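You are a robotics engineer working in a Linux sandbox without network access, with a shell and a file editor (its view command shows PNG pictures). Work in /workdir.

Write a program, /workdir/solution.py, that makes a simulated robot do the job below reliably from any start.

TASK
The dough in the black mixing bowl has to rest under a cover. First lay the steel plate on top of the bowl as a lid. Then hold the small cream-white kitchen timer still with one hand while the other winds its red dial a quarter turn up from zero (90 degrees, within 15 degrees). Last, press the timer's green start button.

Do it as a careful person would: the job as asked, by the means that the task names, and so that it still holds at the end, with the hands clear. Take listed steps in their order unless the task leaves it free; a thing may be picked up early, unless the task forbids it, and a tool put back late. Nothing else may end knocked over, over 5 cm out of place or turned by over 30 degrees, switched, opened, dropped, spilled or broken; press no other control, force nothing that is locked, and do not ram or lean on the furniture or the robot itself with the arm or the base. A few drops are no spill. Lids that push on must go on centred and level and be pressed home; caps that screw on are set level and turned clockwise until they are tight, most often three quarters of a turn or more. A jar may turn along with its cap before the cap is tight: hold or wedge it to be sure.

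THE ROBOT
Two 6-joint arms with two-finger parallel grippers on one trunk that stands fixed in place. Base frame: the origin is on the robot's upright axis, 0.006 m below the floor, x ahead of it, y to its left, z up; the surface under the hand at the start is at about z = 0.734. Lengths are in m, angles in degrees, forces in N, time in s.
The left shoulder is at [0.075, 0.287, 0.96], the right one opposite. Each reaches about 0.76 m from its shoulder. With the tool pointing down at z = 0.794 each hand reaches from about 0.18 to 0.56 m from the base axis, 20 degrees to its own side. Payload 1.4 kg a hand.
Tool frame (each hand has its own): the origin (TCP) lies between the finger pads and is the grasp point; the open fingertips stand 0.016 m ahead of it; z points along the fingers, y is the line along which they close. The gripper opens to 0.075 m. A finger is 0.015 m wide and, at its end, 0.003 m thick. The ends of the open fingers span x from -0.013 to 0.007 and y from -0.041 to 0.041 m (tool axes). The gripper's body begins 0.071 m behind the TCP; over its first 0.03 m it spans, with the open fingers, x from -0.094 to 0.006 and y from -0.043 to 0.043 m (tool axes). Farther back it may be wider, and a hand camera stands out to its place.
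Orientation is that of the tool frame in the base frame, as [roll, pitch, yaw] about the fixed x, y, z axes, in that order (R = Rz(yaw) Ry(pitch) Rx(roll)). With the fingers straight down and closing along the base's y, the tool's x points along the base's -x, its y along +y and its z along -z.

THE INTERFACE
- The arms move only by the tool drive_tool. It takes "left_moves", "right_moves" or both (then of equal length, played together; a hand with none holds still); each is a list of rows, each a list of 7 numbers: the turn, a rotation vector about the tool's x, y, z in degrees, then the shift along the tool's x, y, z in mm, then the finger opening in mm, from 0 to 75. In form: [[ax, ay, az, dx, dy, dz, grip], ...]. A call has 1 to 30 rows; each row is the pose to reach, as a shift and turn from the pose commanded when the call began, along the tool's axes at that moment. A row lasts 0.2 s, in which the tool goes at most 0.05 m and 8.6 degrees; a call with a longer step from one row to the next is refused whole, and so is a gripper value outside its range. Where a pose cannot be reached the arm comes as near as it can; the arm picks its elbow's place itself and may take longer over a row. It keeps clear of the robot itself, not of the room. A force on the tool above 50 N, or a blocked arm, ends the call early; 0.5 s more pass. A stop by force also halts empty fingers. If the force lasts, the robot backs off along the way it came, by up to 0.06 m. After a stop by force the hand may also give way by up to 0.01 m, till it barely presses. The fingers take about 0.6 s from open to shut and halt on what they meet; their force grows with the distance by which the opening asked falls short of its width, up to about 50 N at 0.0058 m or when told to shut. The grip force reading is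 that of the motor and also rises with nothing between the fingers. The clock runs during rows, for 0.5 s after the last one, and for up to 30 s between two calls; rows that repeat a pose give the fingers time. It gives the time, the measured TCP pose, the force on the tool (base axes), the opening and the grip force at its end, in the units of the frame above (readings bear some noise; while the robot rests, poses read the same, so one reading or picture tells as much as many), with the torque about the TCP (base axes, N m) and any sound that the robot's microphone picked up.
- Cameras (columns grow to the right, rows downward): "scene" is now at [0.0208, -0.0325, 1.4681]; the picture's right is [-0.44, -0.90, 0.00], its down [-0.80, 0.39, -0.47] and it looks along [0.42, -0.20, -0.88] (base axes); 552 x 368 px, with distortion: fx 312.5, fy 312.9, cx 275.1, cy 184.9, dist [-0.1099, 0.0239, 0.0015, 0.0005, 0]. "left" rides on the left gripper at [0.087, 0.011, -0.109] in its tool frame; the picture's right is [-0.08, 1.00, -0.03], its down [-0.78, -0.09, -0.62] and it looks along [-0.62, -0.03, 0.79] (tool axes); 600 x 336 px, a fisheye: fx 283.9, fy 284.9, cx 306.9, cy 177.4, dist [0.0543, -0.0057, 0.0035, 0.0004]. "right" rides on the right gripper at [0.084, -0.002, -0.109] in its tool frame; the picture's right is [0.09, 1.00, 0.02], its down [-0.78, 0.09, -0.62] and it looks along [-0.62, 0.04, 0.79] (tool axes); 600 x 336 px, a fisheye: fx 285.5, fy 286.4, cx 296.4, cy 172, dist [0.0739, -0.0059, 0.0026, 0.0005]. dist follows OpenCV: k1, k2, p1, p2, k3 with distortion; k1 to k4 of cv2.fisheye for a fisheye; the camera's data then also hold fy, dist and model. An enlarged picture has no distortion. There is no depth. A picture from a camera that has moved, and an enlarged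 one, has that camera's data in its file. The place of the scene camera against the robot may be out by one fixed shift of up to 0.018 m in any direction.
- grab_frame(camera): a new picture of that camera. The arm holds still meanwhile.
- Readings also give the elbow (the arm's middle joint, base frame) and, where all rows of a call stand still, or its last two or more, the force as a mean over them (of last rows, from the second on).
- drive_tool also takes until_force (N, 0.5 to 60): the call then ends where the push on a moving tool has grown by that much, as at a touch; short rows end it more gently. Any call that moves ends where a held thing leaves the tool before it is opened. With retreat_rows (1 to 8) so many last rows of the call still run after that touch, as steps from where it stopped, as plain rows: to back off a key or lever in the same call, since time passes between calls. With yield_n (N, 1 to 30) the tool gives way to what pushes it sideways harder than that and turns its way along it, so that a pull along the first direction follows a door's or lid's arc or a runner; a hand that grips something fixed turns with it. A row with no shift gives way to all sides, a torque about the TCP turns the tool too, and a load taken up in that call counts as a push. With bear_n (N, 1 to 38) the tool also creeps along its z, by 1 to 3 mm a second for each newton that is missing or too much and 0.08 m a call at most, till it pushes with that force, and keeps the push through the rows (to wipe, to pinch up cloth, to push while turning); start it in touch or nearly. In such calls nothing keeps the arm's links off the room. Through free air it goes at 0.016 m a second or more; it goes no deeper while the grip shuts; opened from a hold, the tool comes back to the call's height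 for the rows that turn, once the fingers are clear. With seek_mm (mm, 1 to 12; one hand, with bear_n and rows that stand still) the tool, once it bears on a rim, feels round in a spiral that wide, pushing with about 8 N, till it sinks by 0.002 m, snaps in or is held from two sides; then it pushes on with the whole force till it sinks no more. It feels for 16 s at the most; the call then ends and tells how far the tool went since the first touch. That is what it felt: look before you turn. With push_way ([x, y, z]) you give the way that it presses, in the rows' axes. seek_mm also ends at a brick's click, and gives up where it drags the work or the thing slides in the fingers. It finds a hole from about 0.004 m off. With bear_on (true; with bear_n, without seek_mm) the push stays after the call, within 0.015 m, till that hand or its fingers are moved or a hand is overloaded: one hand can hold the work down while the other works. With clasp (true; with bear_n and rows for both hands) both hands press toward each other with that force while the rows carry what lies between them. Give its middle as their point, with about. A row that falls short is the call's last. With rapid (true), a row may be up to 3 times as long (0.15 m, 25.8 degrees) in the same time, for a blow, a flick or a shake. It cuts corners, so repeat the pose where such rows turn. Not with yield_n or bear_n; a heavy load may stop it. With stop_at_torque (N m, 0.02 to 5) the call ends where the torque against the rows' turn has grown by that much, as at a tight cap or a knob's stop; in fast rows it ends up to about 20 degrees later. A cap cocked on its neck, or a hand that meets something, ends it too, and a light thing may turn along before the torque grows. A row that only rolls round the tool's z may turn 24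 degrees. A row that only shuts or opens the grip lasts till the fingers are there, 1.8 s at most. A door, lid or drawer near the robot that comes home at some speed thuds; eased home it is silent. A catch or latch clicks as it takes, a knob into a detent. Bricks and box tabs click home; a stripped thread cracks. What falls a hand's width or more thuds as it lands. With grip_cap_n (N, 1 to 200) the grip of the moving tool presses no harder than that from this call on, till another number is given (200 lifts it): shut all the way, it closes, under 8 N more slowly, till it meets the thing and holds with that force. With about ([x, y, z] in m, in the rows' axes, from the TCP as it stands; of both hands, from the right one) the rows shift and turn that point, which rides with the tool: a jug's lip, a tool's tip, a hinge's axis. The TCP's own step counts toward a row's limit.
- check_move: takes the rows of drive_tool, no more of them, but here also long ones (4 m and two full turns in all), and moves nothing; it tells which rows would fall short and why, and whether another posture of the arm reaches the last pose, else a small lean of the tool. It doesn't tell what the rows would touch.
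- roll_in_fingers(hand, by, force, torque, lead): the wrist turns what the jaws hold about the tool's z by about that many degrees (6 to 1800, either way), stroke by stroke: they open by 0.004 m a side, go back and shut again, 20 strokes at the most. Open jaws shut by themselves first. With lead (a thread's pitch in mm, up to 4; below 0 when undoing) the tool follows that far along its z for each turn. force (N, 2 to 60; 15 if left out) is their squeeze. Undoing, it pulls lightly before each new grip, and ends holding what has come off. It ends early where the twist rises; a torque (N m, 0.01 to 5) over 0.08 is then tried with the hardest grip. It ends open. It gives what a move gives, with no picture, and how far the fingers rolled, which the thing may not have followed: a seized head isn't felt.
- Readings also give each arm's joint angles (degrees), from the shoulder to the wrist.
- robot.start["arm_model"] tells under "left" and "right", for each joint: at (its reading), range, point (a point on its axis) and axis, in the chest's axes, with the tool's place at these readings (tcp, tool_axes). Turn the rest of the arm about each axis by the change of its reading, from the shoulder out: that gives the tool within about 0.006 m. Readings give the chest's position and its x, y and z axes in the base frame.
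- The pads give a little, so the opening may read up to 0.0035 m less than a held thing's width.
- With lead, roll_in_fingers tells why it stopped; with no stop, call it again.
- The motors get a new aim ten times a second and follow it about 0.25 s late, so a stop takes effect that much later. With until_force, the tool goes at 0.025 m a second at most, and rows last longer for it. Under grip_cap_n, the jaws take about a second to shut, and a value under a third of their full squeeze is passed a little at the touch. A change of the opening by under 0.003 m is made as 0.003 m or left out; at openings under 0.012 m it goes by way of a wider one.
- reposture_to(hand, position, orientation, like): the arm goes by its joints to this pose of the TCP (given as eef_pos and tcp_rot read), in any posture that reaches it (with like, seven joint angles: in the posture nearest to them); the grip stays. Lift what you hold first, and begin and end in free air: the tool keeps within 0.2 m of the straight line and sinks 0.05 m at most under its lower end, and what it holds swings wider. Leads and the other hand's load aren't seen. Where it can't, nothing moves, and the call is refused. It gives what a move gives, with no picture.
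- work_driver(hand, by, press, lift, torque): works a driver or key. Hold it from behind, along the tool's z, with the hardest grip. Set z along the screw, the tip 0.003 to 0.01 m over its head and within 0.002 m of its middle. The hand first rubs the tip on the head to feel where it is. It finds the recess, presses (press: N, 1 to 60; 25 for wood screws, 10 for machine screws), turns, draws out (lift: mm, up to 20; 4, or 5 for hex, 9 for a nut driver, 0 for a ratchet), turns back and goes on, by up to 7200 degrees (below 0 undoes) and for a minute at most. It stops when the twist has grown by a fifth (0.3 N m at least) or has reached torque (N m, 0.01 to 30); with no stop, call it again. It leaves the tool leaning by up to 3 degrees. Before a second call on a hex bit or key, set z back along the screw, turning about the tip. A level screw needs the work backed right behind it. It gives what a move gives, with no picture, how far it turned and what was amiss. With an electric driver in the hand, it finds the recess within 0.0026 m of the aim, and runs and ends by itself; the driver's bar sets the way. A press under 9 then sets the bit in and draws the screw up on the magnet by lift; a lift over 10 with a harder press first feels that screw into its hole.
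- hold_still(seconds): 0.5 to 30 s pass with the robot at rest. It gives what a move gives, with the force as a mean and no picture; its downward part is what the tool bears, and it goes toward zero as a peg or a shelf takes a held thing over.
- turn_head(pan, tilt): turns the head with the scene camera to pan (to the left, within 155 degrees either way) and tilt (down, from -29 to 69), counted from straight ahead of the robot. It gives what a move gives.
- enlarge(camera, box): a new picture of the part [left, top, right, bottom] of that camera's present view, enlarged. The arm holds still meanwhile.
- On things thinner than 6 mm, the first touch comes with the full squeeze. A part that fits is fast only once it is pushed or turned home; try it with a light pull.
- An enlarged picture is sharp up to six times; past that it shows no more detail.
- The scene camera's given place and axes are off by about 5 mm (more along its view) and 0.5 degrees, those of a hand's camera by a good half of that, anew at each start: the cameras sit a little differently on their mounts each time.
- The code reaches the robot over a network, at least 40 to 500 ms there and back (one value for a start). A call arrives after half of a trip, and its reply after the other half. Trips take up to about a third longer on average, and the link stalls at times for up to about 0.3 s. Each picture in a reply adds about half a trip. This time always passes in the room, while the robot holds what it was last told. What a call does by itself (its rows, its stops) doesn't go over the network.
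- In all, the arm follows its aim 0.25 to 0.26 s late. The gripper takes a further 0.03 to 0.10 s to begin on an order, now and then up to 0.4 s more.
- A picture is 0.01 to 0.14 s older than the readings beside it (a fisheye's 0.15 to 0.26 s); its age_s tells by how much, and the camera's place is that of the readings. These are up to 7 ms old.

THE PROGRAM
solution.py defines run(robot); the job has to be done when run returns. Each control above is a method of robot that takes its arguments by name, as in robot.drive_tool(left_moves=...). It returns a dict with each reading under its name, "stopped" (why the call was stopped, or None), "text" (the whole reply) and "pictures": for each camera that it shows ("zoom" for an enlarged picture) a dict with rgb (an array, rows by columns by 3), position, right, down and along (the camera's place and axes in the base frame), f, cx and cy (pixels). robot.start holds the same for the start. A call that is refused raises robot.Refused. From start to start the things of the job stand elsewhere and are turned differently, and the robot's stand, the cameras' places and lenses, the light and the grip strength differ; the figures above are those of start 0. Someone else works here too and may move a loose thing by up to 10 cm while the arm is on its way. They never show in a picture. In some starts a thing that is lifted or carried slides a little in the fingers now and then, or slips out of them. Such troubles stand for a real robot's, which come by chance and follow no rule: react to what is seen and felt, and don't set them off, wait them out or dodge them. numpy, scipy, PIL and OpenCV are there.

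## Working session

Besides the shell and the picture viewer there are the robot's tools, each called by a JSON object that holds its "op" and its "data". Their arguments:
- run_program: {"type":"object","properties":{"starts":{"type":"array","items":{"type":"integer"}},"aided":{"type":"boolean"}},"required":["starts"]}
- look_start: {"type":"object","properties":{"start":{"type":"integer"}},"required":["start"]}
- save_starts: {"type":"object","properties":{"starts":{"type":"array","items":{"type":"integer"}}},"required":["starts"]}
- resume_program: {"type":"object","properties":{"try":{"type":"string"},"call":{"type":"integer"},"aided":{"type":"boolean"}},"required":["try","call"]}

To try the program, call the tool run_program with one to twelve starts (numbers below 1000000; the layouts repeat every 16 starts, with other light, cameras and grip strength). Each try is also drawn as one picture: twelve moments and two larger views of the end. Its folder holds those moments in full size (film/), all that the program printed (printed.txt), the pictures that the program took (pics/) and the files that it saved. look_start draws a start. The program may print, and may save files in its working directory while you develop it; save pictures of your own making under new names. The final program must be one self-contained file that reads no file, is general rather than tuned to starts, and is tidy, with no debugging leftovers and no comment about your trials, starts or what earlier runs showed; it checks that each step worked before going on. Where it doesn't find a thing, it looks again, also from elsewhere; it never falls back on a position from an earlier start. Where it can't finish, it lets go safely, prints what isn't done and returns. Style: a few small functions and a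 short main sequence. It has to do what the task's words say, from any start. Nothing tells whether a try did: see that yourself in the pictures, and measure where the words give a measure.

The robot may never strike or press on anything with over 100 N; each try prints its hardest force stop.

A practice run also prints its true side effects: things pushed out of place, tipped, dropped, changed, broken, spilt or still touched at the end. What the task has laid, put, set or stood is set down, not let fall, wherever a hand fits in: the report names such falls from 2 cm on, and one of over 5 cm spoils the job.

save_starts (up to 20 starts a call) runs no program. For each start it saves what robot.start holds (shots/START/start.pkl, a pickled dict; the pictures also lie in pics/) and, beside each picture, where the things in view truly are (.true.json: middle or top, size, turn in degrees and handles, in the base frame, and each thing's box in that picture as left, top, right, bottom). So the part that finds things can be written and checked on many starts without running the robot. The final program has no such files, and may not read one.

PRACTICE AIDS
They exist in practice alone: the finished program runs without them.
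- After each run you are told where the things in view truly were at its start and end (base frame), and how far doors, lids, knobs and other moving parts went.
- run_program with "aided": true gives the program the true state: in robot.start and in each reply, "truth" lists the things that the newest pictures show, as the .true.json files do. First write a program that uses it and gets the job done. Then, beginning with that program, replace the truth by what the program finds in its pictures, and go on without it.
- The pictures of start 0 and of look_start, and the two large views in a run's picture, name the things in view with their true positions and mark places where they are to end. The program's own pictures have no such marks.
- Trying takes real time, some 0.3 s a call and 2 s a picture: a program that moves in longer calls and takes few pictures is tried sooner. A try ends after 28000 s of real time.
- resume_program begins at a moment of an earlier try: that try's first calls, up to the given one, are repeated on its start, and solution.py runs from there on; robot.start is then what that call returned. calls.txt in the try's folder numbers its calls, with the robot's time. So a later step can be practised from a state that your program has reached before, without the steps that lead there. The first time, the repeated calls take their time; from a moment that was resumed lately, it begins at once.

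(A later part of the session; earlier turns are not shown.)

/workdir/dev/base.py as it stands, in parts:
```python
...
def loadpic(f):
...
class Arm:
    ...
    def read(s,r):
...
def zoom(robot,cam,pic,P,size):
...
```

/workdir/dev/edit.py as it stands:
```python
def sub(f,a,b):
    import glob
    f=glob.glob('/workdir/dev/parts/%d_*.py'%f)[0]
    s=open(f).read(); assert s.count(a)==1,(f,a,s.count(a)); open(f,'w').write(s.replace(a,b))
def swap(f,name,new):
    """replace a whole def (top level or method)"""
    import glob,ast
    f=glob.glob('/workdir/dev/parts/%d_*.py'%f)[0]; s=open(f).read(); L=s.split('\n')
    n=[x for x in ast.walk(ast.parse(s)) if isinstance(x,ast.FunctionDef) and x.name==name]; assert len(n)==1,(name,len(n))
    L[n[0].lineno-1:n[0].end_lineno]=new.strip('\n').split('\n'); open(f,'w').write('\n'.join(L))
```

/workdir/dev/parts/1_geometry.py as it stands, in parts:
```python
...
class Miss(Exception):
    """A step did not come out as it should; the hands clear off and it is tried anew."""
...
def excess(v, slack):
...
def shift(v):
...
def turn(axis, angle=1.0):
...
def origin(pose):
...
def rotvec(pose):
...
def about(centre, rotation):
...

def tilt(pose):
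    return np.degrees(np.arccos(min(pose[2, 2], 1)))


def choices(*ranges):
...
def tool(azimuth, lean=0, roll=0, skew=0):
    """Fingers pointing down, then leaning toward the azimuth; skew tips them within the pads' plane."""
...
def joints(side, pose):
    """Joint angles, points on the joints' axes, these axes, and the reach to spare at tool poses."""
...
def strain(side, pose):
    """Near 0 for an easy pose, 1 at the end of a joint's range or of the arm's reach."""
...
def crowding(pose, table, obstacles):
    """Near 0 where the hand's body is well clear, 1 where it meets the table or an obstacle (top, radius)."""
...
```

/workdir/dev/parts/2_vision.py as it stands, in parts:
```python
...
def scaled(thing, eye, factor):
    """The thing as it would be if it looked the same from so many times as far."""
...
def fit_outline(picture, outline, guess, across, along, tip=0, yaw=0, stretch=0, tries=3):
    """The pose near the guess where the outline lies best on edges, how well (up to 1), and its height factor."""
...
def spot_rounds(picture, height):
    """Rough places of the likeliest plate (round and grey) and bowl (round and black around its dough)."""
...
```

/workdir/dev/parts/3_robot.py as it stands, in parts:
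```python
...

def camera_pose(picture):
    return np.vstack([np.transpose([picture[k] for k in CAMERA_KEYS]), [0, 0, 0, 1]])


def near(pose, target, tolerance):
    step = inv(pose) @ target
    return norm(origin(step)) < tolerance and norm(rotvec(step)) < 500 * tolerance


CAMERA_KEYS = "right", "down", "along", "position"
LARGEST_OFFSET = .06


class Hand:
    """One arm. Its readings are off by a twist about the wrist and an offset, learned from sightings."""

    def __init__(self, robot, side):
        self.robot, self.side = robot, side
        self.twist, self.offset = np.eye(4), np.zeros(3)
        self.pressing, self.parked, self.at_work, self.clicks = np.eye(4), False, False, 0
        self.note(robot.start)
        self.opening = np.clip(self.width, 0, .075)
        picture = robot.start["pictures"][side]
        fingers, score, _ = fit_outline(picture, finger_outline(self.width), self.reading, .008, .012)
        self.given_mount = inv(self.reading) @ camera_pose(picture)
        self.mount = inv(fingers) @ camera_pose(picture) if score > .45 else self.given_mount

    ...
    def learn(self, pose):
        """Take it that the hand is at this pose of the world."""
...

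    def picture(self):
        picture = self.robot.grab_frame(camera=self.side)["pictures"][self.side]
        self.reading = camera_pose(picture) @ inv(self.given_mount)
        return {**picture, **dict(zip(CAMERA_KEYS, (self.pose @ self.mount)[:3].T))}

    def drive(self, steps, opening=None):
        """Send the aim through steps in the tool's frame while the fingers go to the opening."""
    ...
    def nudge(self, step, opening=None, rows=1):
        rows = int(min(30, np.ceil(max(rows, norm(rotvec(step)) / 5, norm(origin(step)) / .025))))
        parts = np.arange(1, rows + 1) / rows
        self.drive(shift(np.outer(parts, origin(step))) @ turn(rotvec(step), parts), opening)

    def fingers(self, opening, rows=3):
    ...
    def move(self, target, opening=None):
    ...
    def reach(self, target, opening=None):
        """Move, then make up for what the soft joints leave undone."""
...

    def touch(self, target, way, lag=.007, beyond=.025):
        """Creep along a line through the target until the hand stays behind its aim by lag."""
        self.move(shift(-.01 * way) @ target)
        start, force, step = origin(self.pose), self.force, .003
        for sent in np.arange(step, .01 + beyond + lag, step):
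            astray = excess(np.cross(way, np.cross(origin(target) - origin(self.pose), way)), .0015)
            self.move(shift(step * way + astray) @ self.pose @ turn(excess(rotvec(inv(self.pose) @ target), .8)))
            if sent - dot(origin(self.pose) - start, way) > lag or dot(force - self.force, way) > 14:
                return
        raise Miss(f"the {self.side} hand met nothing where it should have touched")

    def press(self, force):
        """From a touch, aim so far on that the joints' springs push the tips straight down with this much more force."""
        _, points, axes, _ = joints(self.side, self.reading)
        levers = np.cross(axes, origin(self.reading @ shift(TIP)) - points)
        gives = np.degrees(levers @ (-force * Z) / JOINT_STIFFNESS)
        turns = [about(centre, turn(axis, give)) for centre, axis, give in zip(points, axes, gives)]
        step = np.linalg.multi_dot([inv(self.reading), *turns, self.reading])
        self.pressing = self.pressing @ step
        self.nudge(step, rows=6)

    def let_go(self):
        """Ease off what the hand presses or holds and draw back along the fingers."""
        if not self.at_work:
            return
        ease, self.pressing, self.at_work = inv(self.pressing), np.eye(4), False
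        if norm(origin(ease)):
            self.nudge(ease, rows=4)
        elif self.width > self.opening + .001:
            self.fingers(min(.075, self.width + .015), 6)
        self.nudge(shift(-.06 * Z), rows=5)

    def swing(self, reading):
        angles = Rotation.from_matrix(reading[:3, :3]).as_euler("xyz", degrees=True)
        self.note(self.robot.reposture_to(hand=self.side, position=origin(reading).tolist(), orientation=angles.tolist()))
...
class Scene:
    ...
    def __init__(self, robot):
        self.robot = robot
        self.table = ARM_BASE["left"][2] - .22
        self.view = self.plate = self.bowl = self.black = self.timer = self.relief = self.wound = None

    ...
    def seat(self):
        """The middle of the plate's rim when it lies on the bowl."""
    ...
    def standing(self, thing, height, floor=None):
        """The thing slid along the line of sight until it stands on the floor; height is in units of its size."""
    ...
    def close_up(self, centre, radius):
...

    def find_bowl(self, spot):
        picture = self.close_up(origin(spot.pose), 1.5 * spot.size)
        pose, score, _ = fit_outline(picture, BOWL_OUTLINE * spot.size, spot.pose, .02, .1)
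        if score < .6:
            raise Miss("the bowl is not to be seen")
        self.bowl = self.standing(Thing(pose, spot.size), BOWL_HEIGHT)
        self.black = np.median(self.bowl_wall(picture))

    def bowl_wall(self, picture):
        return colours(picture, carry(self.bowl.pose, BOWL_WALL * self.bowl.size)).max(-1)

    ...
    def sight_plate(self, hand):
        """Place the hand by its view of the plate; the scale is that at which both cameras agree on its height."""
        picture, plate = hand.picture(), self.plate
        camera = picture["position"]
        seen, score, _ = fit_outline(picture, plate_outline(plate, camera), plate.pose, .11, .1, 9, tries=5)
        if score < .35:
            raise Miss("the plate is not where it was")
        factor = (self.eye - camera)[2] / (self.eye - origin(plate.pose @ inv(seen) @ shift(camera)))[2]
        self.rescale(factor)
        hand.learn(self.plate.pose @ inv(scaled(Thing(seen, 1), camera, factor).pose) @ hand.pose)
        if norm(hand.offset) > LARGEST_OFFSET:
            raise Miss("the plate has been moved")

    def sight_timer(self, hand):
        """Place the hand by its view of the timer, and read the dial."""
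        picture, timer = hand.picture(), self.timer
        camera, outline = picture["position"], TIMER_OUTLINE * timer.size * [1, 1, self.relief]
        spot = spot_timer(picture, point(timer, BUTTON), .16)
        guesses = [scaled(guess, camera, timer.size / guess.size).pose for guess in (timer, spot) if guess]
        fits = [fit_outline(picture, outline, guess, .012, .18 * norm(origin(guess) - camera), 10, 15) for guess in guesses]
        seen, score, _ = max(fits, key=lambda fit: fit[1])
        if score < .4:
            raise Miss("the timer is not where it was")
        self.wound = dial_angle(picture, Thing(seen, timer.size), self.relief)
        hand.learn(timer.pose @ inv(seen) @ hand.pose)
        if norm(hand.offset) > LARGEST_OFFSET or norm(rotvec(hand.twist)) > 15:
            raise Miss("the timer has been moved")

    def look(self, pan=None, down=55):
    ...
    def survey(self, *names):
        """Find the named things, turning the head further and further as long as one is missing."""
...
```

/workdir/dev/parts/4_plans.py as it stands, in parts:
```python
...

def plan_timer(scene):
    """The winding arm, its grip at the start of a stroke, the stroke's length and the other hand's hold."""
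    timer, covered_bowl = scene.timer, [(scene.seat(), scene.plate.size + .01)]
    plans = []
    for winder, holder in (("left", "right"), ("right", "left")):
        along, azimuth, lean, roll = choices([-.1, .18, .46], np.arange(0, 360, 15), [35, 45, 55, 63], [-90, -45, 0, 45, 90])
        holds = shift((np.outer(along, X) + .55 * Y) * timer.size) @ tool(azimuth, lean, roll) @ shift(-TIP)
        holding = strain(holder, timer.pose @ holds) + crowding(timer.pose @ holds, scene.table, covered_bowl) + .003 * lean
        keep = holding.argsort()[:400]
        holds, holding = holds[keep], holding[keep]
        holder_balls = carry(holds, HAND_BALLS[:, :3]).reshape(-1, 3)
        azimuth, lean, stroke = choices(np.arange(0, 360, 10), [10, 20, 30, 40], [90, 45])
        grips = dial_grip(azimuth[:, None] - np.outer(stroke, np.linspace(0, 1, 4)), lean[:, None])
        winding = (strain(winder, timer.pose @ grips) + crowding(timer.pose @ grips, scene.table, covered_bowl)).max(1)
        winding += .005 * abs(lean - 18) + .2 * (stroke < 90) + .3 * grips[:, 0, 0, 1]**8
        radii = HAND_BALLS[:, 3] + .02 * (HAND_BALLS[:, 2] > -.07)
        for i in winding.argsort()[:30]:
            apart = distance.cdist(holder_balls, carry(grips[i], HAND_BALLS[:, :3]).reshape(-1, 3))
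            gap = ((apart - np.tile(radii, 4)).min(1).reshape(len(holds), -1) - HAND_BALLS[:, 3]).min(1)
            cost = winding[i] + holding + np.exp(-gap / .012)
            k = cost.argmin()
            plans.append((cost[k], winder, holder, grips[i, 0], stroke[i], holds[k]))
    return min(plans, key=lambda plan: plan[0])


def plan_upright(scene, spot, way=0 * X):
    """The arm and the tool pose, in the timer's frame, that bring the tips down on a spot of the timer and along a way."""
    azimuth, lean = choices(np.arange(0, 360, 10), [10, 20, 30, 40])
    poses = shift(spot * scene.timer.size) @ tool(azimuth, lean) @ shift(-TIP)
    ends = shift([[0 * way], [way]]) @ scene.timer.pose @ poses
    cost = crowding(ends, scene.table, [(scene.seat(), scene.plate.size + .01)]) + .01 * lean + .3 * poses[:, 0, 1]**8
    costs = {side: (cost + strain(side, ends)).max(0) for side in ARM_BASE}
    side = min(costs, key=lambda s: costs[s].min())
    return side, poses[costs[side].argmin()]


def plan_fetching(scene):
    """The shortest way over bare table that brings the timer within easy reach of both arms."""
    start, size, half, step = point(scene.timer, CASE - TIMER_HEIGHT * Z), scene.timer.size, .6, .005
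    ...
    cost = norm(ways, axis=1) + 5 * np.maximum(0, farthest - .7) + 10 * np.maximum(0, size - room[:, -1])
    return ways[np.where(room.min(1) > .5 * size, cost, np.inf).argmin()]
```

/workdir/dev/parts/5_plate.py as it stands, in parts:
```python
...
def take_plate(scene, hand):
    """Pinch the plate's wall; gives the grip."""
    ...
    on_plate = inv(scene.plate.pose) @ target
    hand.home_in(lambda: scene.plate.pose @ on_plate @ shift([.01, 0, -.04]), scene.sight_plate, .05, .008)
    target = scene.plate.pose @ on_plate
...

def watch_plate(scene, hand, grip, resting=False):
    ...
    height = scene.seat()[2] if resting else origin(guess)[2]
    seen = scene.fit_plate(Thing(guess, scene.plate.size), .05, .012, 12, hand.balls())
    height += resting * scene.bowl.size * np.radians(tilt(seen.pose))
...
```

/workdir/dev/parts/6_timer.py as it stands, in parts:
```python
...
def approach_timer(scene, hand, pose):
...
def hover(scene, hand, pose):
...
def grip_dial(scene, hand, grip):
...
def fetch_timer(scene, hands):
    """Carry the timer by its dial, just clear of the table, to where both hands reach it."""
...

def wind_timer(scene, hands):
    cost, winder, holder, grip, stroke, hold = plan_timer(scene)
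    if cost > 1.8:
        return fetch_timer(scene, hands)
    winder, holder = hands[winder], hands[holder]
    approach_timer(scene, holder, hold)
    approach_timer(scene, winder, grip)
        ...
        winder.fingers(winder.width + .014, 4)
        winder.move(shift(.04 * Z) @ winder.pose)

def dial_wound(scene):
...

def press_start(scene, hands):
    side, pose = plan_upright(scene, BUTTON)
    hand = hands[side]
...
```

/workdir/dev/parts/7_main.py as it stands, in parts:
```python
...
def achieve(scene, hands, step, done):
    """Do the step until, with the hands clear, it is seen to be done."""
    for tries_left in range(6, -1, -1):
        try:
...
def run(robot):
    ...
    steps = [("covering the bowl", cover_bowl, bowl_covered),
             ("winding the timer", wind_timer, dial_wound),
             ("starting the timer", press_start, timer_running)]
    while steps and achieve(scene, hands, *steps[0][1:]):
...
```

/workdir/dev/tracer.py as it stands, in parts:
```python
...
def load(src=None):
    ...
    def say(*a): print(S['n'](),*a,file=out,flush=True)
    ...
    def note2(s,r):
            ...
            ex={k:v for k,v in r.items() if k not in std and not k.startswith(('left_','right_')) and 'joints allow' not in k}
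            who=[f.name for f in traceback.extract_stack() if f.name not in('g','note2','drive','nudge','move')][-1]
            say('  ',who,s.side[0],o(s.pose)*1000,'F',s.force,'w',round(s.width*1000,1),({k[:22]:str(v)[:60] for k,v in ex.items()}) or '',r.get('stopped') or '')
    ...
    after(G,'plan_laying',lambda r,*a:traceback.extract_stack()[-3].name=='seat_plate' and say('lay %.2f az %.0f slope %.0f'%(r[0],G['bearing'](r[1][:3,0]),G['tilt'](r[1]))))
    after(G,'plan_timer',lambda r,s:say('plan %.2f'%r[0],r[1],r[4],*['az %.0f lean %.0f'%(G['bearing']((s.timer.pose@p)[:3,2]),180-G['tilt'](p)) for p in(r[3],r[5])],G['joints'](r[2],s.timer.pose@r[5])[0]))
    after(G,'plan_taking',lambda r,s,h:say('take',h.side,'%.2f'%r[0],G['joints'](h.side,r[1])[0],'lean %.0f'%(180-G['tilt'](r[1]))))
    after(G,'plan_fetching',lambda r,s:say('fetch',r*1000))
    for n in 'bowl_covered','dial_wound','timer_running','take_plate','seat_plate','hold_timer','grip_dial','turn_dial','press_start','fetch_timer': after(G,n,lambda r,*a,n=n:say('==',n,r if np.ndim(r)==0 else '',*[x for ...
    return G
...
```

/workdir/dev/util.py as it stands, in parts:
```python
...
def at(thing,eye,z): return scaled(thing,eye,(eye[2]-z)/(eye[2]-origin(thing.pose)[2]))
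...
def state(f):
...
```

View /workdir/pics/a.png

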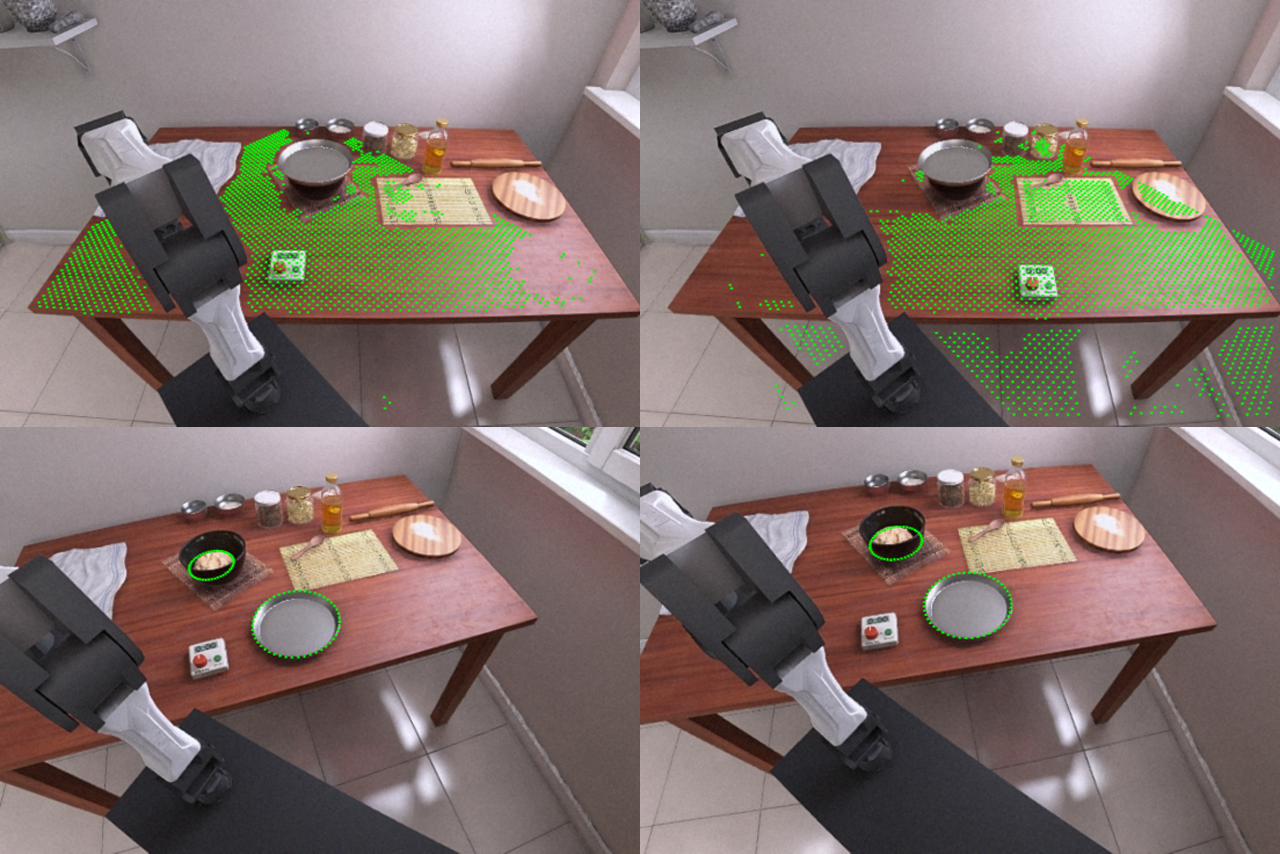

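```bash
cd /workdir/dev && python - <<'E'
from edit import *
sub(1,'''def tilt(pose):''','''def partly(step, parts):
    return shift(np.outer(parts, origin(step))) @ turn(rotvec(step), parts)


def near(pose, target, tolerance):
    step = inv(pose) @ target
    return norm(origin(step)) < tolerance and norm(rotvec(step)) < 500 * tolerance


def tilt(pose):''')
sub(3,'''def camera_pose(picture):
    return np.vstack([np.transpose([picture[k] for k in CAMERA_KEYS]), [0, 0, 0, 1]])


def near(pose, target, tolerance):
    step = inv(pose) @ target
    return norm(origin(step)) < tolerance and norm(rotvec(step)) < 500 * tolerance


CAMERA_KEYS = "right", "down", "along", "position"
LARGEST_OFFSET = .06
''','''CAMERA_KEYS = "right", "down", "along", "position"
CREEP = .003


def camera_pose(picture):
    return np.vstack([np.transpose([picture[k] for k in CAMERA_KEYS]), [0, 0, 0, 1]])
''')
sub(3,"self.pressing, self.parked, self.at_work, self.clicks = np.eye(4), False, False, 0","self.pressing, self.way_out, self.parked, self.clicks = np.eye(4), None, False, 0")
sub(3,'''    def picture(self):''','''    def locate(self, pose, name):
        """Learn from the sight of a thing, unless that puts the hand so far off that the thing must have moved."""
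        jumped = self.offset.any() and norm(origin(pose) - origin(self.pose)) > .03
        self.learn(pose)
        if jumped or norm(self.offset) > .06 or norm(rotvec(self.twist)) > 15:
            raise Miss(f"the {name} has been moved")

    def picture(self):''')
sub(3,'''        parts = np.arange(1, rows + 1) / rows
        self.drive(shift(np.outer(parts, origin(step))) @ turn(rotvec(step), parts), opening)
''','''        self.drive(partly(step, np.arange(1, rows + 1) / rows), opening)
''')
swap(3,'home_in','''
    def home_in(self, target, sight, opening, tolerance, way_out=Z):
        """Go to target() and look with sight(self), over again until the camera finds the hand there."""
        self.way_out = way_out @ target()[:3, :3]
        for attempt in range(5):
            self.reach(target(), opening)
            sight(self)
            if near(self.pose, target(), tolerance + .001 * attempt):
                return
        raise Miss(f"the {self.side} hand does not come to its place")

    def creep(self, through, way):
        """One small step along the way, keeping to the line through a pose."""
        astray = excess(np.cross(way, np.cross(origin(through) - origin(self.pose), way)), .0015)
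        self.move(shift(CREEP * way + astray) @ self.pose @ turn(excess(rotvec(inv(self.pose) @ through), .8)))
''')
swap(3,'touch','''
    def touch(self, target, way, lag=.007, beyond=.025):
        """Creep toward and past the target until the hand stays behind its aim by lag."""
        self.move(shift(-.01 * way) @ target)
        start, force = origin(self.pose), self.force
        for sent in np.arange(CREEP, .01 + beyond + lag, CREEP):
            self.creep(target, way)
            if sent - dot(origin(self.pose) - start, way) > lag or dot(force - self.force, way) > 14:
                return
        raise Miss(f"the {self.side} hand met nothing where it should have touched")

    def draw_back(self, way, length):
        """Leave a touch without dragging the thing along."""
        start = self.pose
        for _ in range(10):
            if dot(origin(self.pose) - origin(start), way) < .006:
                self.creep(start, way)
        self.move(shift(length * way) @ start)
''')
swap(3,'let_go','''
    def let_go(self):
        """Ease off what the hand presses or holds and leave it the way the hand came."""
        if self.way_out is None:
            return
        way, ease = self.pose[:3, :3] @ self.way_out, inv(self.pressing)
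        self.way_out, self.pressing = None, np.eye(4)
        if origin(ease).any():
            self.nudge(ease, rows=4)
        elif self.width > self.opening + .001:
            self.fingers(min(.075, self.width + .015), 6)
        self.draw_back(way, .06)
''')
sub(3,'''        hand.learn(self.plate.pose @ inv(scaled(Thing(seen, 1), camera, factor).pose) @ hand.pose)
        if norm(hand.offset) > LARGEST_OFFSET:
            raise Miss("the plate has been moved")
''','''        hand.locate(self.plate.pose @ inv(scaled(Thing(seen, 1), camera, factor).pose) @ hand.pose, "plate")
''')
sub(3,'''        hand.learn(timer.pose @ inv(seen) @ hand.pose)
        if norm(hand.offset) > LARGEST_OFFSET or norm(rotvec(hand.twist)) > 15:
            raise Miss("the timer has been moved")
''','''        hand.locate(timer.pose @ inv(seen) @ hand.pose, "timer")
''')
sub(3,"self.relief = self.wound = None","self.relief = self.wound = self.home = None")
sub(4,'def plan_timer(scene):','def plan_timer(scene, timer):')
sub(4,'''    timer, covered_bowl = scene.timer, [(scene.seat(), scene.plate.size + .01)]
''','''    covered_bowl = [(scene.seat(), scene.plate.size + .01)]
''')
swap(4,'plan_upright','''
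def plan_upright(scene, spot, places):
    """The arm and the tool pose, in the timer's frame, with the tips on a spot of the timer at each of its places."""
    azimuth, lean = choices(np.arange(0, 360, 10), [10, 20, 30, 40])
    poses = shift(spot * scene.timer.size) @ tool(azimuth, lean) @ shift(-TIP)
    visited = np.array(places)[:, None] @ poses
    cost = crowding(visited, scene.table, [(scene.seat(), scene.plate.size + .01)]) + .01 * lean + .3 * poses[:, 0, 1]**8
    costs = {side: (cost + strain(side, visited)).max(0) for side in ARM_BASE}
    side = min(costs, key=lambda s: costs[s].min())
    return side, poses[costs[side].argmin()]
''')
sub(4,'"""The shortest way over bare table that brings the timer within easy reach of both arms."""','"""A pose for the timer, a short way off over bare table, in which both hands can work on it."""')
sub(4,'''    return ways[np.where(room.min(1) > .5 * size, cost, np.inf).argmin()]
''','''    way = ways[np.where(room.min(1) > .5 * size, cost, np.inf).argmin()]
    poses = {yaw: shift(way) @ about(start, turn(Z, yaw)) @ scene.timer.pose for yaw in range(-120, 121, 20)}
    return poses[min(poses, key=lambda yaw: plan_timer(scene, Thing(poses[yaw], size))[0] + .002 * abs(yaw))]
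''')
sub(5,"scene.sight_plate, .05, .008)","scene.sight_plate, .05, .008, -target[:3, 2])")
sub(5,"Thing(guess, scene.plate.size), .05, .012","Thing(guess, scene.plate.size), .04 if resting else .08, .012")
swap(6,'fetch_timer','''
def carry_timer(scene, hands, goal):
    """Carry the timer by its dial, just clear of the table."""
    places = scene.timer.pose @ partly(inv(scene.timer.pose) @ goal, np.linspace(0, 1, 6))
    side, pose = plan_upright(scene, np.zeros(3), places)
    hand, grip = hands[side], pose @ shift(.003 * X)
    approach_timer(scene, hand, grip)
    hover(scene, hand, grip)
    grip_dial(scene, hand, grip)
    if scene.home is None:
        scene.home = scene.timer.pose
    grip = inv(scene.timer.pose) @ hand.pose
    for place in places:
        hand.reach(shift(.017 * Z) @ place @ grip)
    hand.touch(goal @ grip, -Z)
''')
sub(6,'''plan_timer(scene)
    if cost > 1.8:
        return fetch_timer(scene, hands)
''','''plan_timer(scene, scene.timer)
    if cost > 1.8:
        return carry_timer(scene, hands, plan_fetching(scene))
''')
sub(6,"winder.move(shift(.04 * Z) @ winder.pose)","winder.draw_back(Z, .04)")
sub(6,'''def press_start(''','''def return_timer(scene, hands):
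    carry_timer(scene, hands, scene.home)


def timer_in_place(scene):
    if not dial_wound(scene):
        raise Miss("the dial no longer stands at a quarter turn")
    return scene.home is None or near(scene.timer.pose, scene.home, .025)


def press_start(''')
sub(6,"plan_upright(scene, BUTTON)","plan_upright(scene, BUTTON, [scene.timer.pose])")
sub(7,'''             ("starting''','''             ("putting the timer back", return_timer, timer_in_place),
             ("starting''')
s=open('tracer.py').read()
s=s.replace("lambda r,s:say('plan %.2f'","lambda r,s,t:say('plan %.2f'").replace("(s.timer.pose@p)","(t.pose@p)").replace("s.timer.pose@r[5]","t.pose@r[5]").replace("say('fetch',r*1000)","say('fetch',o(r)*1000,rv(r))").replace("'fetch_timer'","'carry_timer'").replace("'nudge','move')","'nudge','move','creep')")
open('tracer.py','w').write(s)
E
cat > t13.py <<'E'
from util import *
rng=np.random.default_rng(0)
for d in sorted(glob.glob('/workdir/runs/007_*')):
    zs=sorted(glob.glob(d+'/pics/*zoom.png')); p=loadpic(zs[1]); v=loadpic(sorted(glob.glob(d+'/pics/*scene.png'))[-1])
    sp=spot_rounds(v,.78)[1]
    a,q,_=fit_outline(p,BOWL_OUTLINE*sp.size,sp.pose,.02,.1); A=at(Thing(a,sp.size),p['position'],.85); o=[]
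    for k in range(3):
        g=Thing(shift([0,0,-.04*rng.random()])@sp.pose,sp.size*rng.uniform(.68,1)) if k else sp
        b,q2,_=fit_outline(p,BOWL_OUTLINE*.105,g.pose,.05,.25,tries=5); B=at(Thing(b,.105),p['position'],.85)
        o.append('%.2f %4.1f %4.1f'%(q2,norm(origin(B.pose)-origin(A.pose))*1000,(B.size-A.size)*1000))
    print(d[-7:],'%.3f %.2f'%(sp.size,q),o)
E
python t13.py
```

```text
_start1 0.095 0.82 ['0.82  0.1  0.0', '0.82  0.1  0.1', '0.82  0.1 -0.1']
start10 0.113 0.85 ['0.85  0.0  0.0', '0.85  0.3  0.1', '0.85  0.1  0.1']
start12 0.101 0.84 ['0.84  0.1 -0.1', '0.84  0.0 -0.0', '0.84  0.0  0.0']
start14 0.119 0.82 ['0.82  0.0 -0.0', '0.82  0.0 -0.0', '0.82  0.0 -0.0']
start15 0.086 0.81 ['0.81  0.1 -0.0', '0.81  0.0  0.0', '0.81  0.1  0.0']
_start2 0.110 0.83 ['0.83  0.1 -0.0', '0.83  0.0 -0.1', '0.83  0.0  0.0']
_start3 0.125 0.84 ['0.84  0.0  0.0', '0.84  0.1  0.0', '0.84  0.1  0.0']
_start4 0.089 0.83 ['0.83  0.1  0.0', '0.83  0.0 -0.0', '0.83  0.2  0.1']
_start5 0.098 0.84 ['0.84  0.2  0.1', '0.84  0.1  0.1', '0.84  0.0  0.1']
_start6 0.116 0.85 ['0.85  0.1 -0.0', '0.85  0.1 -0.0', '0.85  0.1  0.0']
_start7 0.089 0.82 ['0.82  0.1 -0.0', '0.82  0.1 -0.0', '0.82  0.1 -0.1']
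_start9 0.113 0.84 ['0.84  0.1  0.0', '0.84  0.1 -0.0', '0.84  0.1 -0.1']
```

```bash
cd /workdir/dev && python - <<'E'
from edit import *
swap(3,'find_bowl','''
    def find_bowl(self, spot):
        size = max(spot.size, .1)  # The round that was spotted may be the dough's.
        picture = self.close_up(origin(spot.pose), 1.6 * size)
        pose, score, _ = fit_outline(picture, BOWL_OUTLINE * size, spot.pose, .05, .25, tries=5)
        if score < .65:
            raise Miss("the bowl is not to be seen")
        self.bowl = self.standing(Thing(pose, size), BOWL_HEIGHT)
        self.black = np.median(self.bowl_wall(picture))
''')
sub(6,'''def wind_timer(scene, hands):
    cost, winder, holder, grip, stroke, hold = plan_timer(scene, scene.timer)
    if cost > 1.8:
        return carry_timer(scene, hands, plan_fetching(scene))
    winder, holder = hands[winder], hands[holder]
''','''def wind_timer(scene, winder, holder, grip, stroke, hold):
''')
swap(6,'dial_wound','''
def set_timer(scene, hands):
    """Wind the timer; one that only one hand reaches is fetched first and put back afterwards."""
    cost, winder, holder, *poses = plan_timer(scene, scene.timer)
    if abs(scene.wound - QUARTER_TURN) < 10:
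        carry_timer(scene, hands, scene.home)
    elif cost > 1.8:
        carry_timer(scene, hands, plan_fetching(scene))
    else:
        wind_timer(scene, hands[winder], hands[holder], *poses)


def timer_set(scene):
    scene.survey("timer")
    return abs(scene.wound - QUARTER_TURN) < 10 and (scene.home is None or near(scene.timer.pose, scene.home, .025))
''')
sub(6,'''def return_timer(scene, hands):
    carry_timer(scene, hands, scene.home)


def timer_in_place(scene):
    if not dial_wound(scene):
        raise Miss("the dial no longer stands at a quarter turn")
    return scene.home is None or near(scene.timer.pose, scene.home, .025)


''','')
sub(7,'''             ("putting the timer back", return_timer, timer_in_place),
''','')
sub(7,"wind_timer, dial_wound","set_timer, timer_set")
sub(7,"range(6, -1, -1)","range(8, -1, -1)")
s=open('tracer.py').read()
s=s.replace("'dial_wound'","'timer_set'").replace("lambda r,s,t:say('plan %.2f'","lambda r,s,t:traceback.extract_stack()[-3].name=='set_timer' and say('plan %.2f'")
open('tracer.py','w').write(s)
E
python -c "
from util import *
s=state('/workdir/runs/012_start9/state77.pkl'); g=plan_fetching(s); print(origin(g),rotvec(g),plan_timer(s,Thing(g,s.timer.size))[:3])
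pl=s.timer.pose@partly(inv(s.timer.pose)@g,np.linspace(0,1,6)); sd,p=plan_upright(s,np.zeros(3),pl); print(sd,joints(sd,pl@p)[0].round())"
```

```text
[0.466 0.351 0.803] [  -0.      -0.    -143.442] (np.float64(0.5303684472649421), 'left', 'right')
left [[ 51.  22. 115.  37.   8. -55.]
 [ 42.  22. 115.  35.   7. -45.]
 [ 32.  24. 113.  35.   6. -34.]
 [ 23.  27. 108.  36.   4. -24.]
 [ 14.  32. 100.  38.   2. -12.]
 [  7.  38.  90.  42.  -0.   1.]]
```

{"op": "run_program", "data": {"starts": [9,10,1,3], "aided": true}}

```text
start 9: the program ran to its end; ended at 421 s after 283 calls; force stops 0; side effects: timer was pushed out of place; picture: runs/013_start9/film.png
truly, at the start (base frame, m): steel plate middle [0.494, 0.4, 0.797], turned -85.0 degrees; mixing bowl middle [0.559, 0.72, 0.837], turned -44.0 degrees; kitchen timer middle [0.296, 0.536, 0.796], turned -43.0 degrees; timer dial middle [0.272, 0.533, 0.816], turned to 0.0 degrees (shut 0.0, open 180.0); timer start button middle [0.301, 0.505, 0.81], slid to -0.0 (shut 0.0, open 0.002)
truly, at the end (base frame, m): steel plate middle [0.565, 0.719, 0.897], turned -47.0 degrees; mixing bowl middle [0.557, 0.726, 0.837], turned -37.0 degrees; kitchen timer middle [0.431, 0.348, 0.796], turned -144.0 degrees; timer dial middle [0.434, 0.371, 0.816], turned to 0.0 degrees (shut 0.0, open 180.0); timer start button middle [0.4, 0.348, 0.81], slid to -0.0 (shut 0.0, open 0.002)
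truly, parts that move: timer dial turns from 0 (shut) to 180 (open) degrees: 0 at the start, 0 to 0 on the way, 0 at the end; timer start button slides from 0 (shut) to 2 (open) mm: -0 at the start, -0 to -0 on the way, -0 at the end; bamboo mat strip turns from -10 (shut) to 270 (open) degrees: -0.1 at the start, -0.1 to -0.1 on the way, -0.1 at the end; bamboo mat strip turns from -100 (shut) to 100 (open) degrees: -0 at the start, -0 to -0 on the way, -0 at the end; bamboo mat strip turns from -100 (shut) to 100 (open) degrees: 0 at the start, -0.1 to 0 on the way, -0 at the end; bamboo mat strip turns from -10 (shut) to 270 (open) degrees: -0.2 at the start, -0.2 to -0.2 on the way, -0.2 at the end; bamboo mat strip turns from -100 (shut) to 100 (open) degrees: -0 at the start, -0 to -0 on the way, -0 at the end; bamboo mat strip turns from -100 (shut) to 100 (open) degrees: 0.2 at the start, 0.1 to 0.3 on the way, 0.2 at the end
the timer is not where it was
the timer is not where it was
the timer is not where it was
the timer is not where it was
the timer is not where it was
the timer is not where it was
the timer is not where it was
Not done: winding the timer, starting the timer

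start 10: the program ran to its end; ended at 860 s after 567 calls; force stops 0; side effects: timer was pushed out of place; picture: runs/013_start10/film.png
truly, at the start (base frame, m): steel plate middle [0.515, 0.282, 0.797], turned -37.0 degrees; mixing bowl middle [0.677, 0.593, 0.837], turned -50.0 degrees; kitchen timer middle [0.304, 0.548, 0.797], turned 110.0 degrees; timer dial middle [0.325, 0.54, 0.818], turned to 0.0 degrees (shut 0.0, open 180.0); timer start button middle [0.313, 0.577, 0.812], slid to -0.0 (shut 0.0, open 0.002)
truly, at the end (base frame, m): steel plate middle [0.688, 0.601, 0.896], turned 6.0 degrees; mixing bowl middle [0.676, 0.593, 0.837], turned -50.0 degrees; kitchen timer middle [0.505, 0.244, 0.797], turned 162.0 degrees; timer dial middle [0.524, 0.255, 0.818], turned to 0.0 degrees (shut 0.0, open 180.0); timer start button middle [0.487, 0.268, 0.812], slid to -0.0 (shut 0.0, open 0.002)
truly, parts that move: timer dial turns from 0 (shut) to 180 (open) degrees: 0 at the start, 0 to 0 on the way, 0 at the end; timer start button slides from 0 (shut) to 2 (open) mm: -0 at the start, -0 to -0 on the way, -0 at the end; bamboo mat strip turns from -100 (shut) to 100 (open) degrees: -0 at the start, -0 to -0 on the way, -0 at the end; bamboo mat strip turns from -10 (shut) to 270 (open) degrees: -0.2 at the start, -0.3 to -0.2 on the way, -0.2 at the end; bamboo mat strip turns from -100 (shut) to 100 (open) degrees: -0 at the start, -0 to -0 on the way, -0 at the end; bamboo mat strip turns from -100 (shut) to 100 (open) degrees: 0.2 at the start, 0.2 to 0.4 on the way, 0.2 at the end; bamboo mat strip turns from -10 (shut) to 270 (open) degrees: -0.1 at the start, -0.1 to -0.1 on the way, -0.1 at the end; bamboo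 mat strip turns from -100 (shut) to 100 (open) degrees: -0 at the start, -0 to -0 on the way, -0 at the end
the plate has been moved
the plate has been moved
the left arm stopped: stopped in row 4 (left hand): the held thing left the tool; the commanded pose is now the measured one
the left arm stopped: stopped in row 1 (left hand): the held thing left the tool; the commanded pose is now the measured one
the timer is not where it was
the timer is not where it was
the timer is not where it was
the timer is not where it was
the timer is not where it was
the timer is not where it was
Not done: winding the timer, starting the timer

start 1: the program ran to its end; ended at 282 s after 239 calls; force stops 0; side effects: none; picture: runs/013_start1/film.png
truly, at the start (base frame, m): steel plate middle [0.358, -0.128, 0.741], turned -82.0 degrees; mixing bowl middle [0.69, -0.018, 0.779], turned -90.0 degrees; kitchen timer middle [0.522, 0.144, 0.74], turned -6.0 degrees; timer dial middle [0.505, 0.128, 0.758], turned to 0.0 degrees (shut 0.0, open 180.0); timer start button middle [0.545, 0.122, 0.752], slid to -0.0 (shut 0.0, open 0.002); bamboo mat strip middle [0.53, -0.342, 0.733], turned to -0.1 degrees (shut -10.0, open 270.0); bamboo mat strip middle [0.53, -0.342, 0.731], turned to -0.0 degrees (shut -100.0, open 100.0); onion dough middle [0.689, -0.01, 0.763]; bamboo mat strip middle [0.689, 0.067, 0.731], turned to 0.0 degrees (shut -100.0, open 100.0); bamboo mat strip middle [0.692, 0.068, 0.733], turned to -0.2 degrees (shut -10.0, open 270.0); small wooden spoon middle [0.629, -0.265, 0.739], turned 33.0 degrees; bamboo mat strip middle [0.561, -0.365, 0.733], turned to 0.2 degrees (shut -100.0, open 100.0); bamboo mat strip middle [0.71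, 0.03, 0.731], turned to -0.0 degrees (shut -100.0, open 100.0); bamboo mat strip middle [0.713, 0.032, 0.733], turned to 0.2 degrees (shut -100.0, open 100.0)
truly, at the end (base frame, m): steel plate middle [0.692, -0.024, 0.835], turned -31.0 degrees; mixing bowl middle [0.691, -0.018, 0.779], turned -90.0 degrees; kitchen timer middle [0.525, 0.14, 0.74], turned -4.0 degrees; timer dial middle [0.508, 0.123, 0.758], turned to 90.0 degrees (shut 0.0, open 180.0); timer start button middle [0.549, 0.119, 0.752], slid to -0.0 (shut 0.0, open 0.002)
truly, parts that move: timer dial turns from 0 (shut) to 180 (open) degrees: 0 at the start, 0 to 90 on the way, 90 at the end; timer start button slides from 0 (shut) to 2 (open) mm: -0 at the start, -0 to 1 on the way, -0 at the end; bamboo mat strip turns from -10 (shut) to 270 (open) degrees: -0.1 at the start, -0.1 to -0.1 on the way, -0.1 at the end; bamboo mat strip turns from -100 (shut) to 100 (open) degrees: -0 at the start, -0 to -0 on the way, -0 at the end; bamboo mat strip turns from -100 (shut) to 100 (open) degrees: 0 at the start, 0 to 0 on the way, -0 at the end; bamboo mat strip turns from -10 (shut) to 270 (open) degrees: -0.2 at the start, -0.3 to -0.2 on the way, -0.2 at the end; bamboo mat strip turns from -100 (shut) to 100 (open) degrees: 0.2 at the start, 0.2 to 0.2 on the way, 0.2 at the end; bamboo mat strip turns from -100 (shut) to 100 (open) degrees: -0 at the start, -0.1 to -0 on the way, -0 at the end
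the plate has been moved
Done.

start 3: the program ran to its end; ended at 386 s after 243 calls; force stops 0; side effects: none; picture: runs/013_start3/film.png
truly, at the start (base frame, m): steel plate middle [0.4, -0.149, 0.827], turned 71.0 degrees; mixing bowl middle [0.746, 0.045, 0.869], turned -91.0 degrees; kitchen timer middle [0.41, 0.148, 0.826], turned 66.0 degrees; timer dial middle [0.42, 0.126, 0.845], turned to 0.0 degrees (shut 0.0, open 180.0); timer start button middle [0.438, 0.164, 0.839], slid to -0.0 (shut 0.0, open 0.002); bamboo mat strip middle [0.585, -0.293, 0.818], turned to -0.1 degrees (shut -10.0, open 270.0); bamboo mat strip middle [0.585, -0.293, 0.816], turned to 0.0 degrees (shut -100.0, open 100.0); bamboo mat strip middle [0.629, -0.293, 0.818], turned to 0.1 degrees (shut -100.0, open 100.0); bamboo mat strip middle [0.629, -0.293, 0.816], turned to -0.0 degrees (shut -100.0, open 100.0); bamboo mat strip middle [0.674, -0.293, 0.818], turned to 0.0 degrees (shut -100.0, open 100.0); bamboo mat middle [0.675, -0.293, 0.816], turned -90.0 degrees; small wooden spoon middle [0.709, -0.287, 0.826], turned 32.0 degrees; bamboo mat strip middle [0.72, -0.292, 0.818], turned to -0.0 degrees (shut -100.0, open 100.0); bamboo mat strip middle [0.72, -0.292, 0.816], turned to 0.0 degrees (shut -100.0, open 100.0); bamboo mat strip middle [0.764, -0.292, 0.818], turned to 0.0 degrees (shut -100.0, open 100.0); bamboo mat strip middle [0.764, -0.292, 0.816], turned to -0.0 degrees (shut -100.0, open 100.0)
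truly, at the end (base frame, m): steel plate middle [0.745, 0.043, 0.93], turned 98.0 degrees; mixing bowl middle [0.747, 0.045, 0.869], turned -91.0 degrees; kitchen timer middle [0.411, 0.144, 0.826], turned 67.0 degrees; timer dial middle [0.422, 0.122, 0.845], turned to 90.0 degrees (shut 0.0, open 180.0); timer start button middle [0.439, 0.16, 0.839], slid to -0.0 (shut 0.0, open 0.002)
truly, parts that move: timer dial turns from 0 (shut) to 180 (open) degrees: 0 at the start, 0 to 90 on the way, 90 at the end; timer start button slides from 0 (shut) to 2 (open) mm: -0 at the start, -0 to 2 on the way, -0 at the end; bamboo mat strip turns from -10 (shut) to 270 (open) degrees: -0.1 at the start, -0.1 to -0.1 on the way, -0.1 at the end; bamboo mat strip turns from -100 (shut) to 100 (open) degrees: 0 at the start, 0 to 0 on the way, 0 at the end; bamboo mat strip turns from -100 (shut) to 100 (open) degrees: 0.1 at the start, 0.1 to 0.1 on the way, 0.1 at the end; bamboo mat strip turns from -100 (shut) to 100 (open) degrees: -0 at the start, -0 to -0 on the way, -0 at the end; bamboo mat strip turns from -100 (shut) to 100 (open) degrees: 0 at the start, 0 to 0 on the way, 0 at the end; bamboo mat strip turns from -100 (shut) to 100 (open) degrees: -0 at the start, -0 to -0 on the way, -0 at the end
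the plate has been moved
Done.
```

```bash
cd /workdir && for s in 9 10; do grep -n -m1 -B14 "sight_timer\|not where it was" runs/013_start$s/trace.txt | cut -c1-170; echo; done; ls runs/013_start9/pics | grep right.png | head -4;  ls runs/013_start10/pics | grep right.png | head -4; python dev/moves.py 013 | grep -v "^{"; grep -h "==\|!!\|touched\|plate-seat" runs/013_start10/trace.txt | head -50 | cut -c1-110
```

```text
000_right.png
233_right.png
246_right.png
259_right.png
000_right.png
332_right.png
337_right.png
340_right.png
013_start1 steel plate 44 45 [17.  6.  1.] 18 -82.0 -70.0
013_start10 steel plate 13 14 [ 8. 63.  0.] 64 -37.0 -39.0
013_start3 steel plate 12 13 [ 5. 40.  0.] 40 71.0 71.0
013_start3 steel plate 13 14 [ 3. 21.  0.] 21 71.0 71.0
9 == bowl_covered False
16 !! take_plate Miss the plate has been moved
28 == bowl_covered False
35 !! take_plate Miss the plate has been moved
47 == bowl_covered False
61 touched [-0.2  0.6  0.2]
63 == take_plate 
67 plate-seat [-156.9 -245.3  -49.4] tilt 1.8
68 !! seat_plate Miss the left arm stopped: stopped in row 4 (left hand): the held thing left the tool; the co
79 == bowl_covered False
95 touched [ 1.6  0.1 -0.6]
97 == take_plate 
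101 plate-seat [-169.2 -242.2  -51.3] tilt 4.2
108 plate-seat [-32.9 -26.4  40.9] tilt 10.9
118 touched [ 2.   1.5 -4. ]
119 plate-seat [-15.4  -8.4  14. ] tilt 8.6
133 touched [-9.4 -5.4  7.8]
134 plate-seat [-11.5   0.4  10.9] tilt 6.7
143 touched [-8.1 -3.   5.6]
144 plate-seat [-10.6  -4.   15.5] tilt 9.5
153 touched [-13.3  -1.    6. ]
154 plate-seat [-5.5 -6.  18.6] tilt 11.4
154 == seat_plate None
161 == bowl_covered False
173 == take_plate 
177 plate-seat [-0.6 27.7 52.8] tilt 2.0
182 plate-seat [-3.8 -9.6 47. ] tilt 3.2
191 touched [1.1 0.9 9.3]
192 plate-seat [-0.9  0.5 11.8] tilt 7.2
192 == seat_plate None
205 == bowl_covered True
207 == timer_set False
225 touched [0.3 0.5 1.2]
228 == grip_dial None
232 !! carry_timer Miss the left arm stopped: stopped in row 1 (left hand): the held thing left the tool; the 
241 == timer_set False
259 touched [-0.7 -0.3  0.8]
262 == grip_dial None
279 touched [ 0.9 -0.2  0.6]
279 == carry_timer None
294 == timer_set False
312 touched [1.1 2.9 6.1]
313 == hold_timer None
343 == timer_set False
360 touched [1.8 2.3 7.2]
361 == hold_timer None
387 == timer_set False
403 touched [2.6 2.5 7.6]
404 == hold_timer None
432 == timer_set False
```

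```bash
cd /workdir && cat > tr.sh <<'E'
#!/bin/bash
# tr.sh RUN from to [grep -v pattern]
awk -v a=$2 -v b=$3 '$1+0>=a && $1+0<=b' /workdir/runs/$1/trace.txt | grep -v "${4:-zzzz}" | sed 's/  */ /g' | cut -c1-${W:-130}
E
chmod +x tr.sh; ./tr.sh 013_start10 294 322 " touch "; grep -n "plan\|==" runs/013_start9/trace.txt | sed -n 1,22p | cut -c1-130
```

```text
294 fit 15 q 0.62 k 1.19 d [ 22. 7.1 -32.2] [ 0. 0. -2.] tilt 0.0
294 dial -1
294 survey plate [704.9 609. 906.9] 113.6 bowl [694.1 602. 882. ] 93.6 timer [527.4 250.8 807.3] 82.6 wound -1 tilt 0.5
294 == timer_set False
294 plan 0.45 left 90 az 12 lean 20 az 57 lean 55 [44.4 61.2 74.2 -9.7 10.3 82.7]
295 swing r [377.3 167.2 975.3] F [0.2 0.3 1.2] w 75.0 
296 fingers r [376.4 168.1 975.3] F [-1.9 -3. 0. ] w 75.0 
297 fit 15 q 0.28 k 1.00 d [-52.6 -8.6 39.9] [-8. 8.1 -3.4] tilt 11.4
297 fit 15 q 0.43 k 1.00 d [ 15.1 9.7 -14.2] [ 5.7 2.2 -0. ] tilt 6.1
297 dial 13
297 learn right [ 0.7 16.8 -14.6] [-5.7 -2.1 -2. ]
298 swing l [432.5 231. 974.9] F [-7. 1.4 -3.9] w 44.1 
299 fingers l [432.4 231.2 975.1] F [-0.1 -0.9 -0.4] w 75.0 
300 fit 15 q 0.52 k 1.00 d [ 1.4 -8.7 -0.5] [ 1.8 -4.4 0. ] tilt 4.8
300 fit 15 q 0.52 k 1.00 d [ 6.8 -0.8 -6.8] [ 1.2 -4.2 -2. ] tilt 4.4
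300 dial -3
300 learn left [25.1 19.7 8.3] [-1.8 4.4 -0. ]
301 reach r [461.6 189.3 854.5] F [-6.9 -6.1 2.7] w 75.0 
302 fit 15 q 0.45 k 1.00 d [ 0.1 2. -3. ] [ 2.2 -3.7 1.8] tilt 4.3
302 fit 15 q 0.45 k 1.00 d [12.1 7.3 -5.6] [ 2.2 -3.5 -0.1] tilt 4.1
302 dial 5
302 learn right [ 3.9 23.9 1.8] [-7.9 1.4 -3.7]
303 reach r [465.9 193.3 863.3] F [1.4 1. 1.1] w 75.0 
304 reach r [462. 189.3 854.9] F [-2.1 -0.6 2.9] w 75.0 
305 fit 15 q 0.41 k 1.00 d [ 2.1 1.8 -2. ] [ 0.1 -0.7 0.2] tilt 0.8
305 fit 15 q 0.41 k 1.00 d [10.1 4.3 -5.2] [-0. -0.7 -2. ] tilt 0.7
305 dial 5
305 learn right [ 3.1 22.8 5.7] [-8.1 2.2 -3.8]
306 fingers r [459.9 187.1 857.2] F [-1.3 0.1 2.1] w 0.0 
307 reach r [474.6 202.1 832.5] F [-6. -6.1 3.5] w 0.0 
308 reach r [473.5 205.7 833.7] F [-2.4 -3.6 2.4] w 0.0 
312 touched [1.1 2.9 6.1]
313 press r [473.6 209.2 818.1] F [-0.6 -1.6 9.6] w 0.0 
313 == hold_timer None
314 reach l [520.5 247.7 863.3] F [-8. 0.6 0.8] w 60.0 
315 reach l [524. 250.4 863.4] F [-4.6 0.6 0.2] w 60.0 
316 fit 15 q 0.45 k 1.00 d [ 6.6 11.9 7.8] [-1. 0.9 -0. ] tilt 1.4
316 fit 15 q 0.45 k 1.00 d [-6.6 -4.9 9. ] [-0.9 0.9 -2. ] tilt 1.3
316 dial -2
316 learn left [14.7 4.2 -0.1] [-0.9 3.5 -0. ]
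317 reach l [527. 251. 864.3] F [ 0.6 -0.4 -0.2] w 60.0 
318 reach l [523. 251.1 862.8] F [-9.5 1. -0.3] w 60.0 
319 fit 15 q 0.39 k 1.00 d [-1.7 -1. 1.1] [-1. 1.4 0.5] tilt 1.7
319 fit 15 q 0.39 k 1.00 d [-5.3 -3.3 7.4] [-0.9 1.4 -1.4] tilt 1.7
320 draw_back l [521.2 250.7 862.7] F [-3.6 0. 0.1] w 60.0 
321 draw_back l [521.6 251. 865.3] F [-2.2 -0.2 -0.3] w 60.0 
322 draw_back l [521.5 250.7 867. ] F [-3.9 0.1 -0.7] w 60.0 
14:9 == bowl_covered False
47:29 == take_plate 
93:62 == seat_plate None
109:76 == bowl_covered False
134:89 == take_plate 
196:134 == seat_plate None
211:147 == bowl_covered True
215:149 == timer_set False
216:149 plan 2080.21 left 90 az 67 lean 20 az 92 lean 63 [ 71.1  94.1  13.8  10.7  18.4 -99.7]
247:168 == grip_dial None
266:185 == carry_timer None
282:199 == timer_set False
283:199 plan 0.62 left 90 az 46 lean 10 az 51 lean 63 [ 55.8  74.2  58.1 -15.2  -4.4  92.2]
300:211 == timer_set False
301:211 plan 0.62 left 90 az 46 lean 10 az 51 lean 63 [ 55.7  74.2  58.1 -15.2  -4.3  92.2]
318:223 == timer_set False
319:223 plan 0.62 left 90 az 46 lean 10 az 51 lean 63 [ 55.7  74.2  58.1 -15.2  -4.4  92.2]
336:235 == timer_set False
337:235 plan 0.62 left 90 az 46 lean 10 az 51 lean 63 [ 55.7  74.2  58.  -15.2  -4.3  92.2]
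354:247 == timer_set False
355:247 plan 0.62 left 90 az 46 lean 10 az 51 lean 63 [ 55.8  74.2  58.1 -15.2  -4.5  92.3]
372:259 == timer_set False
```

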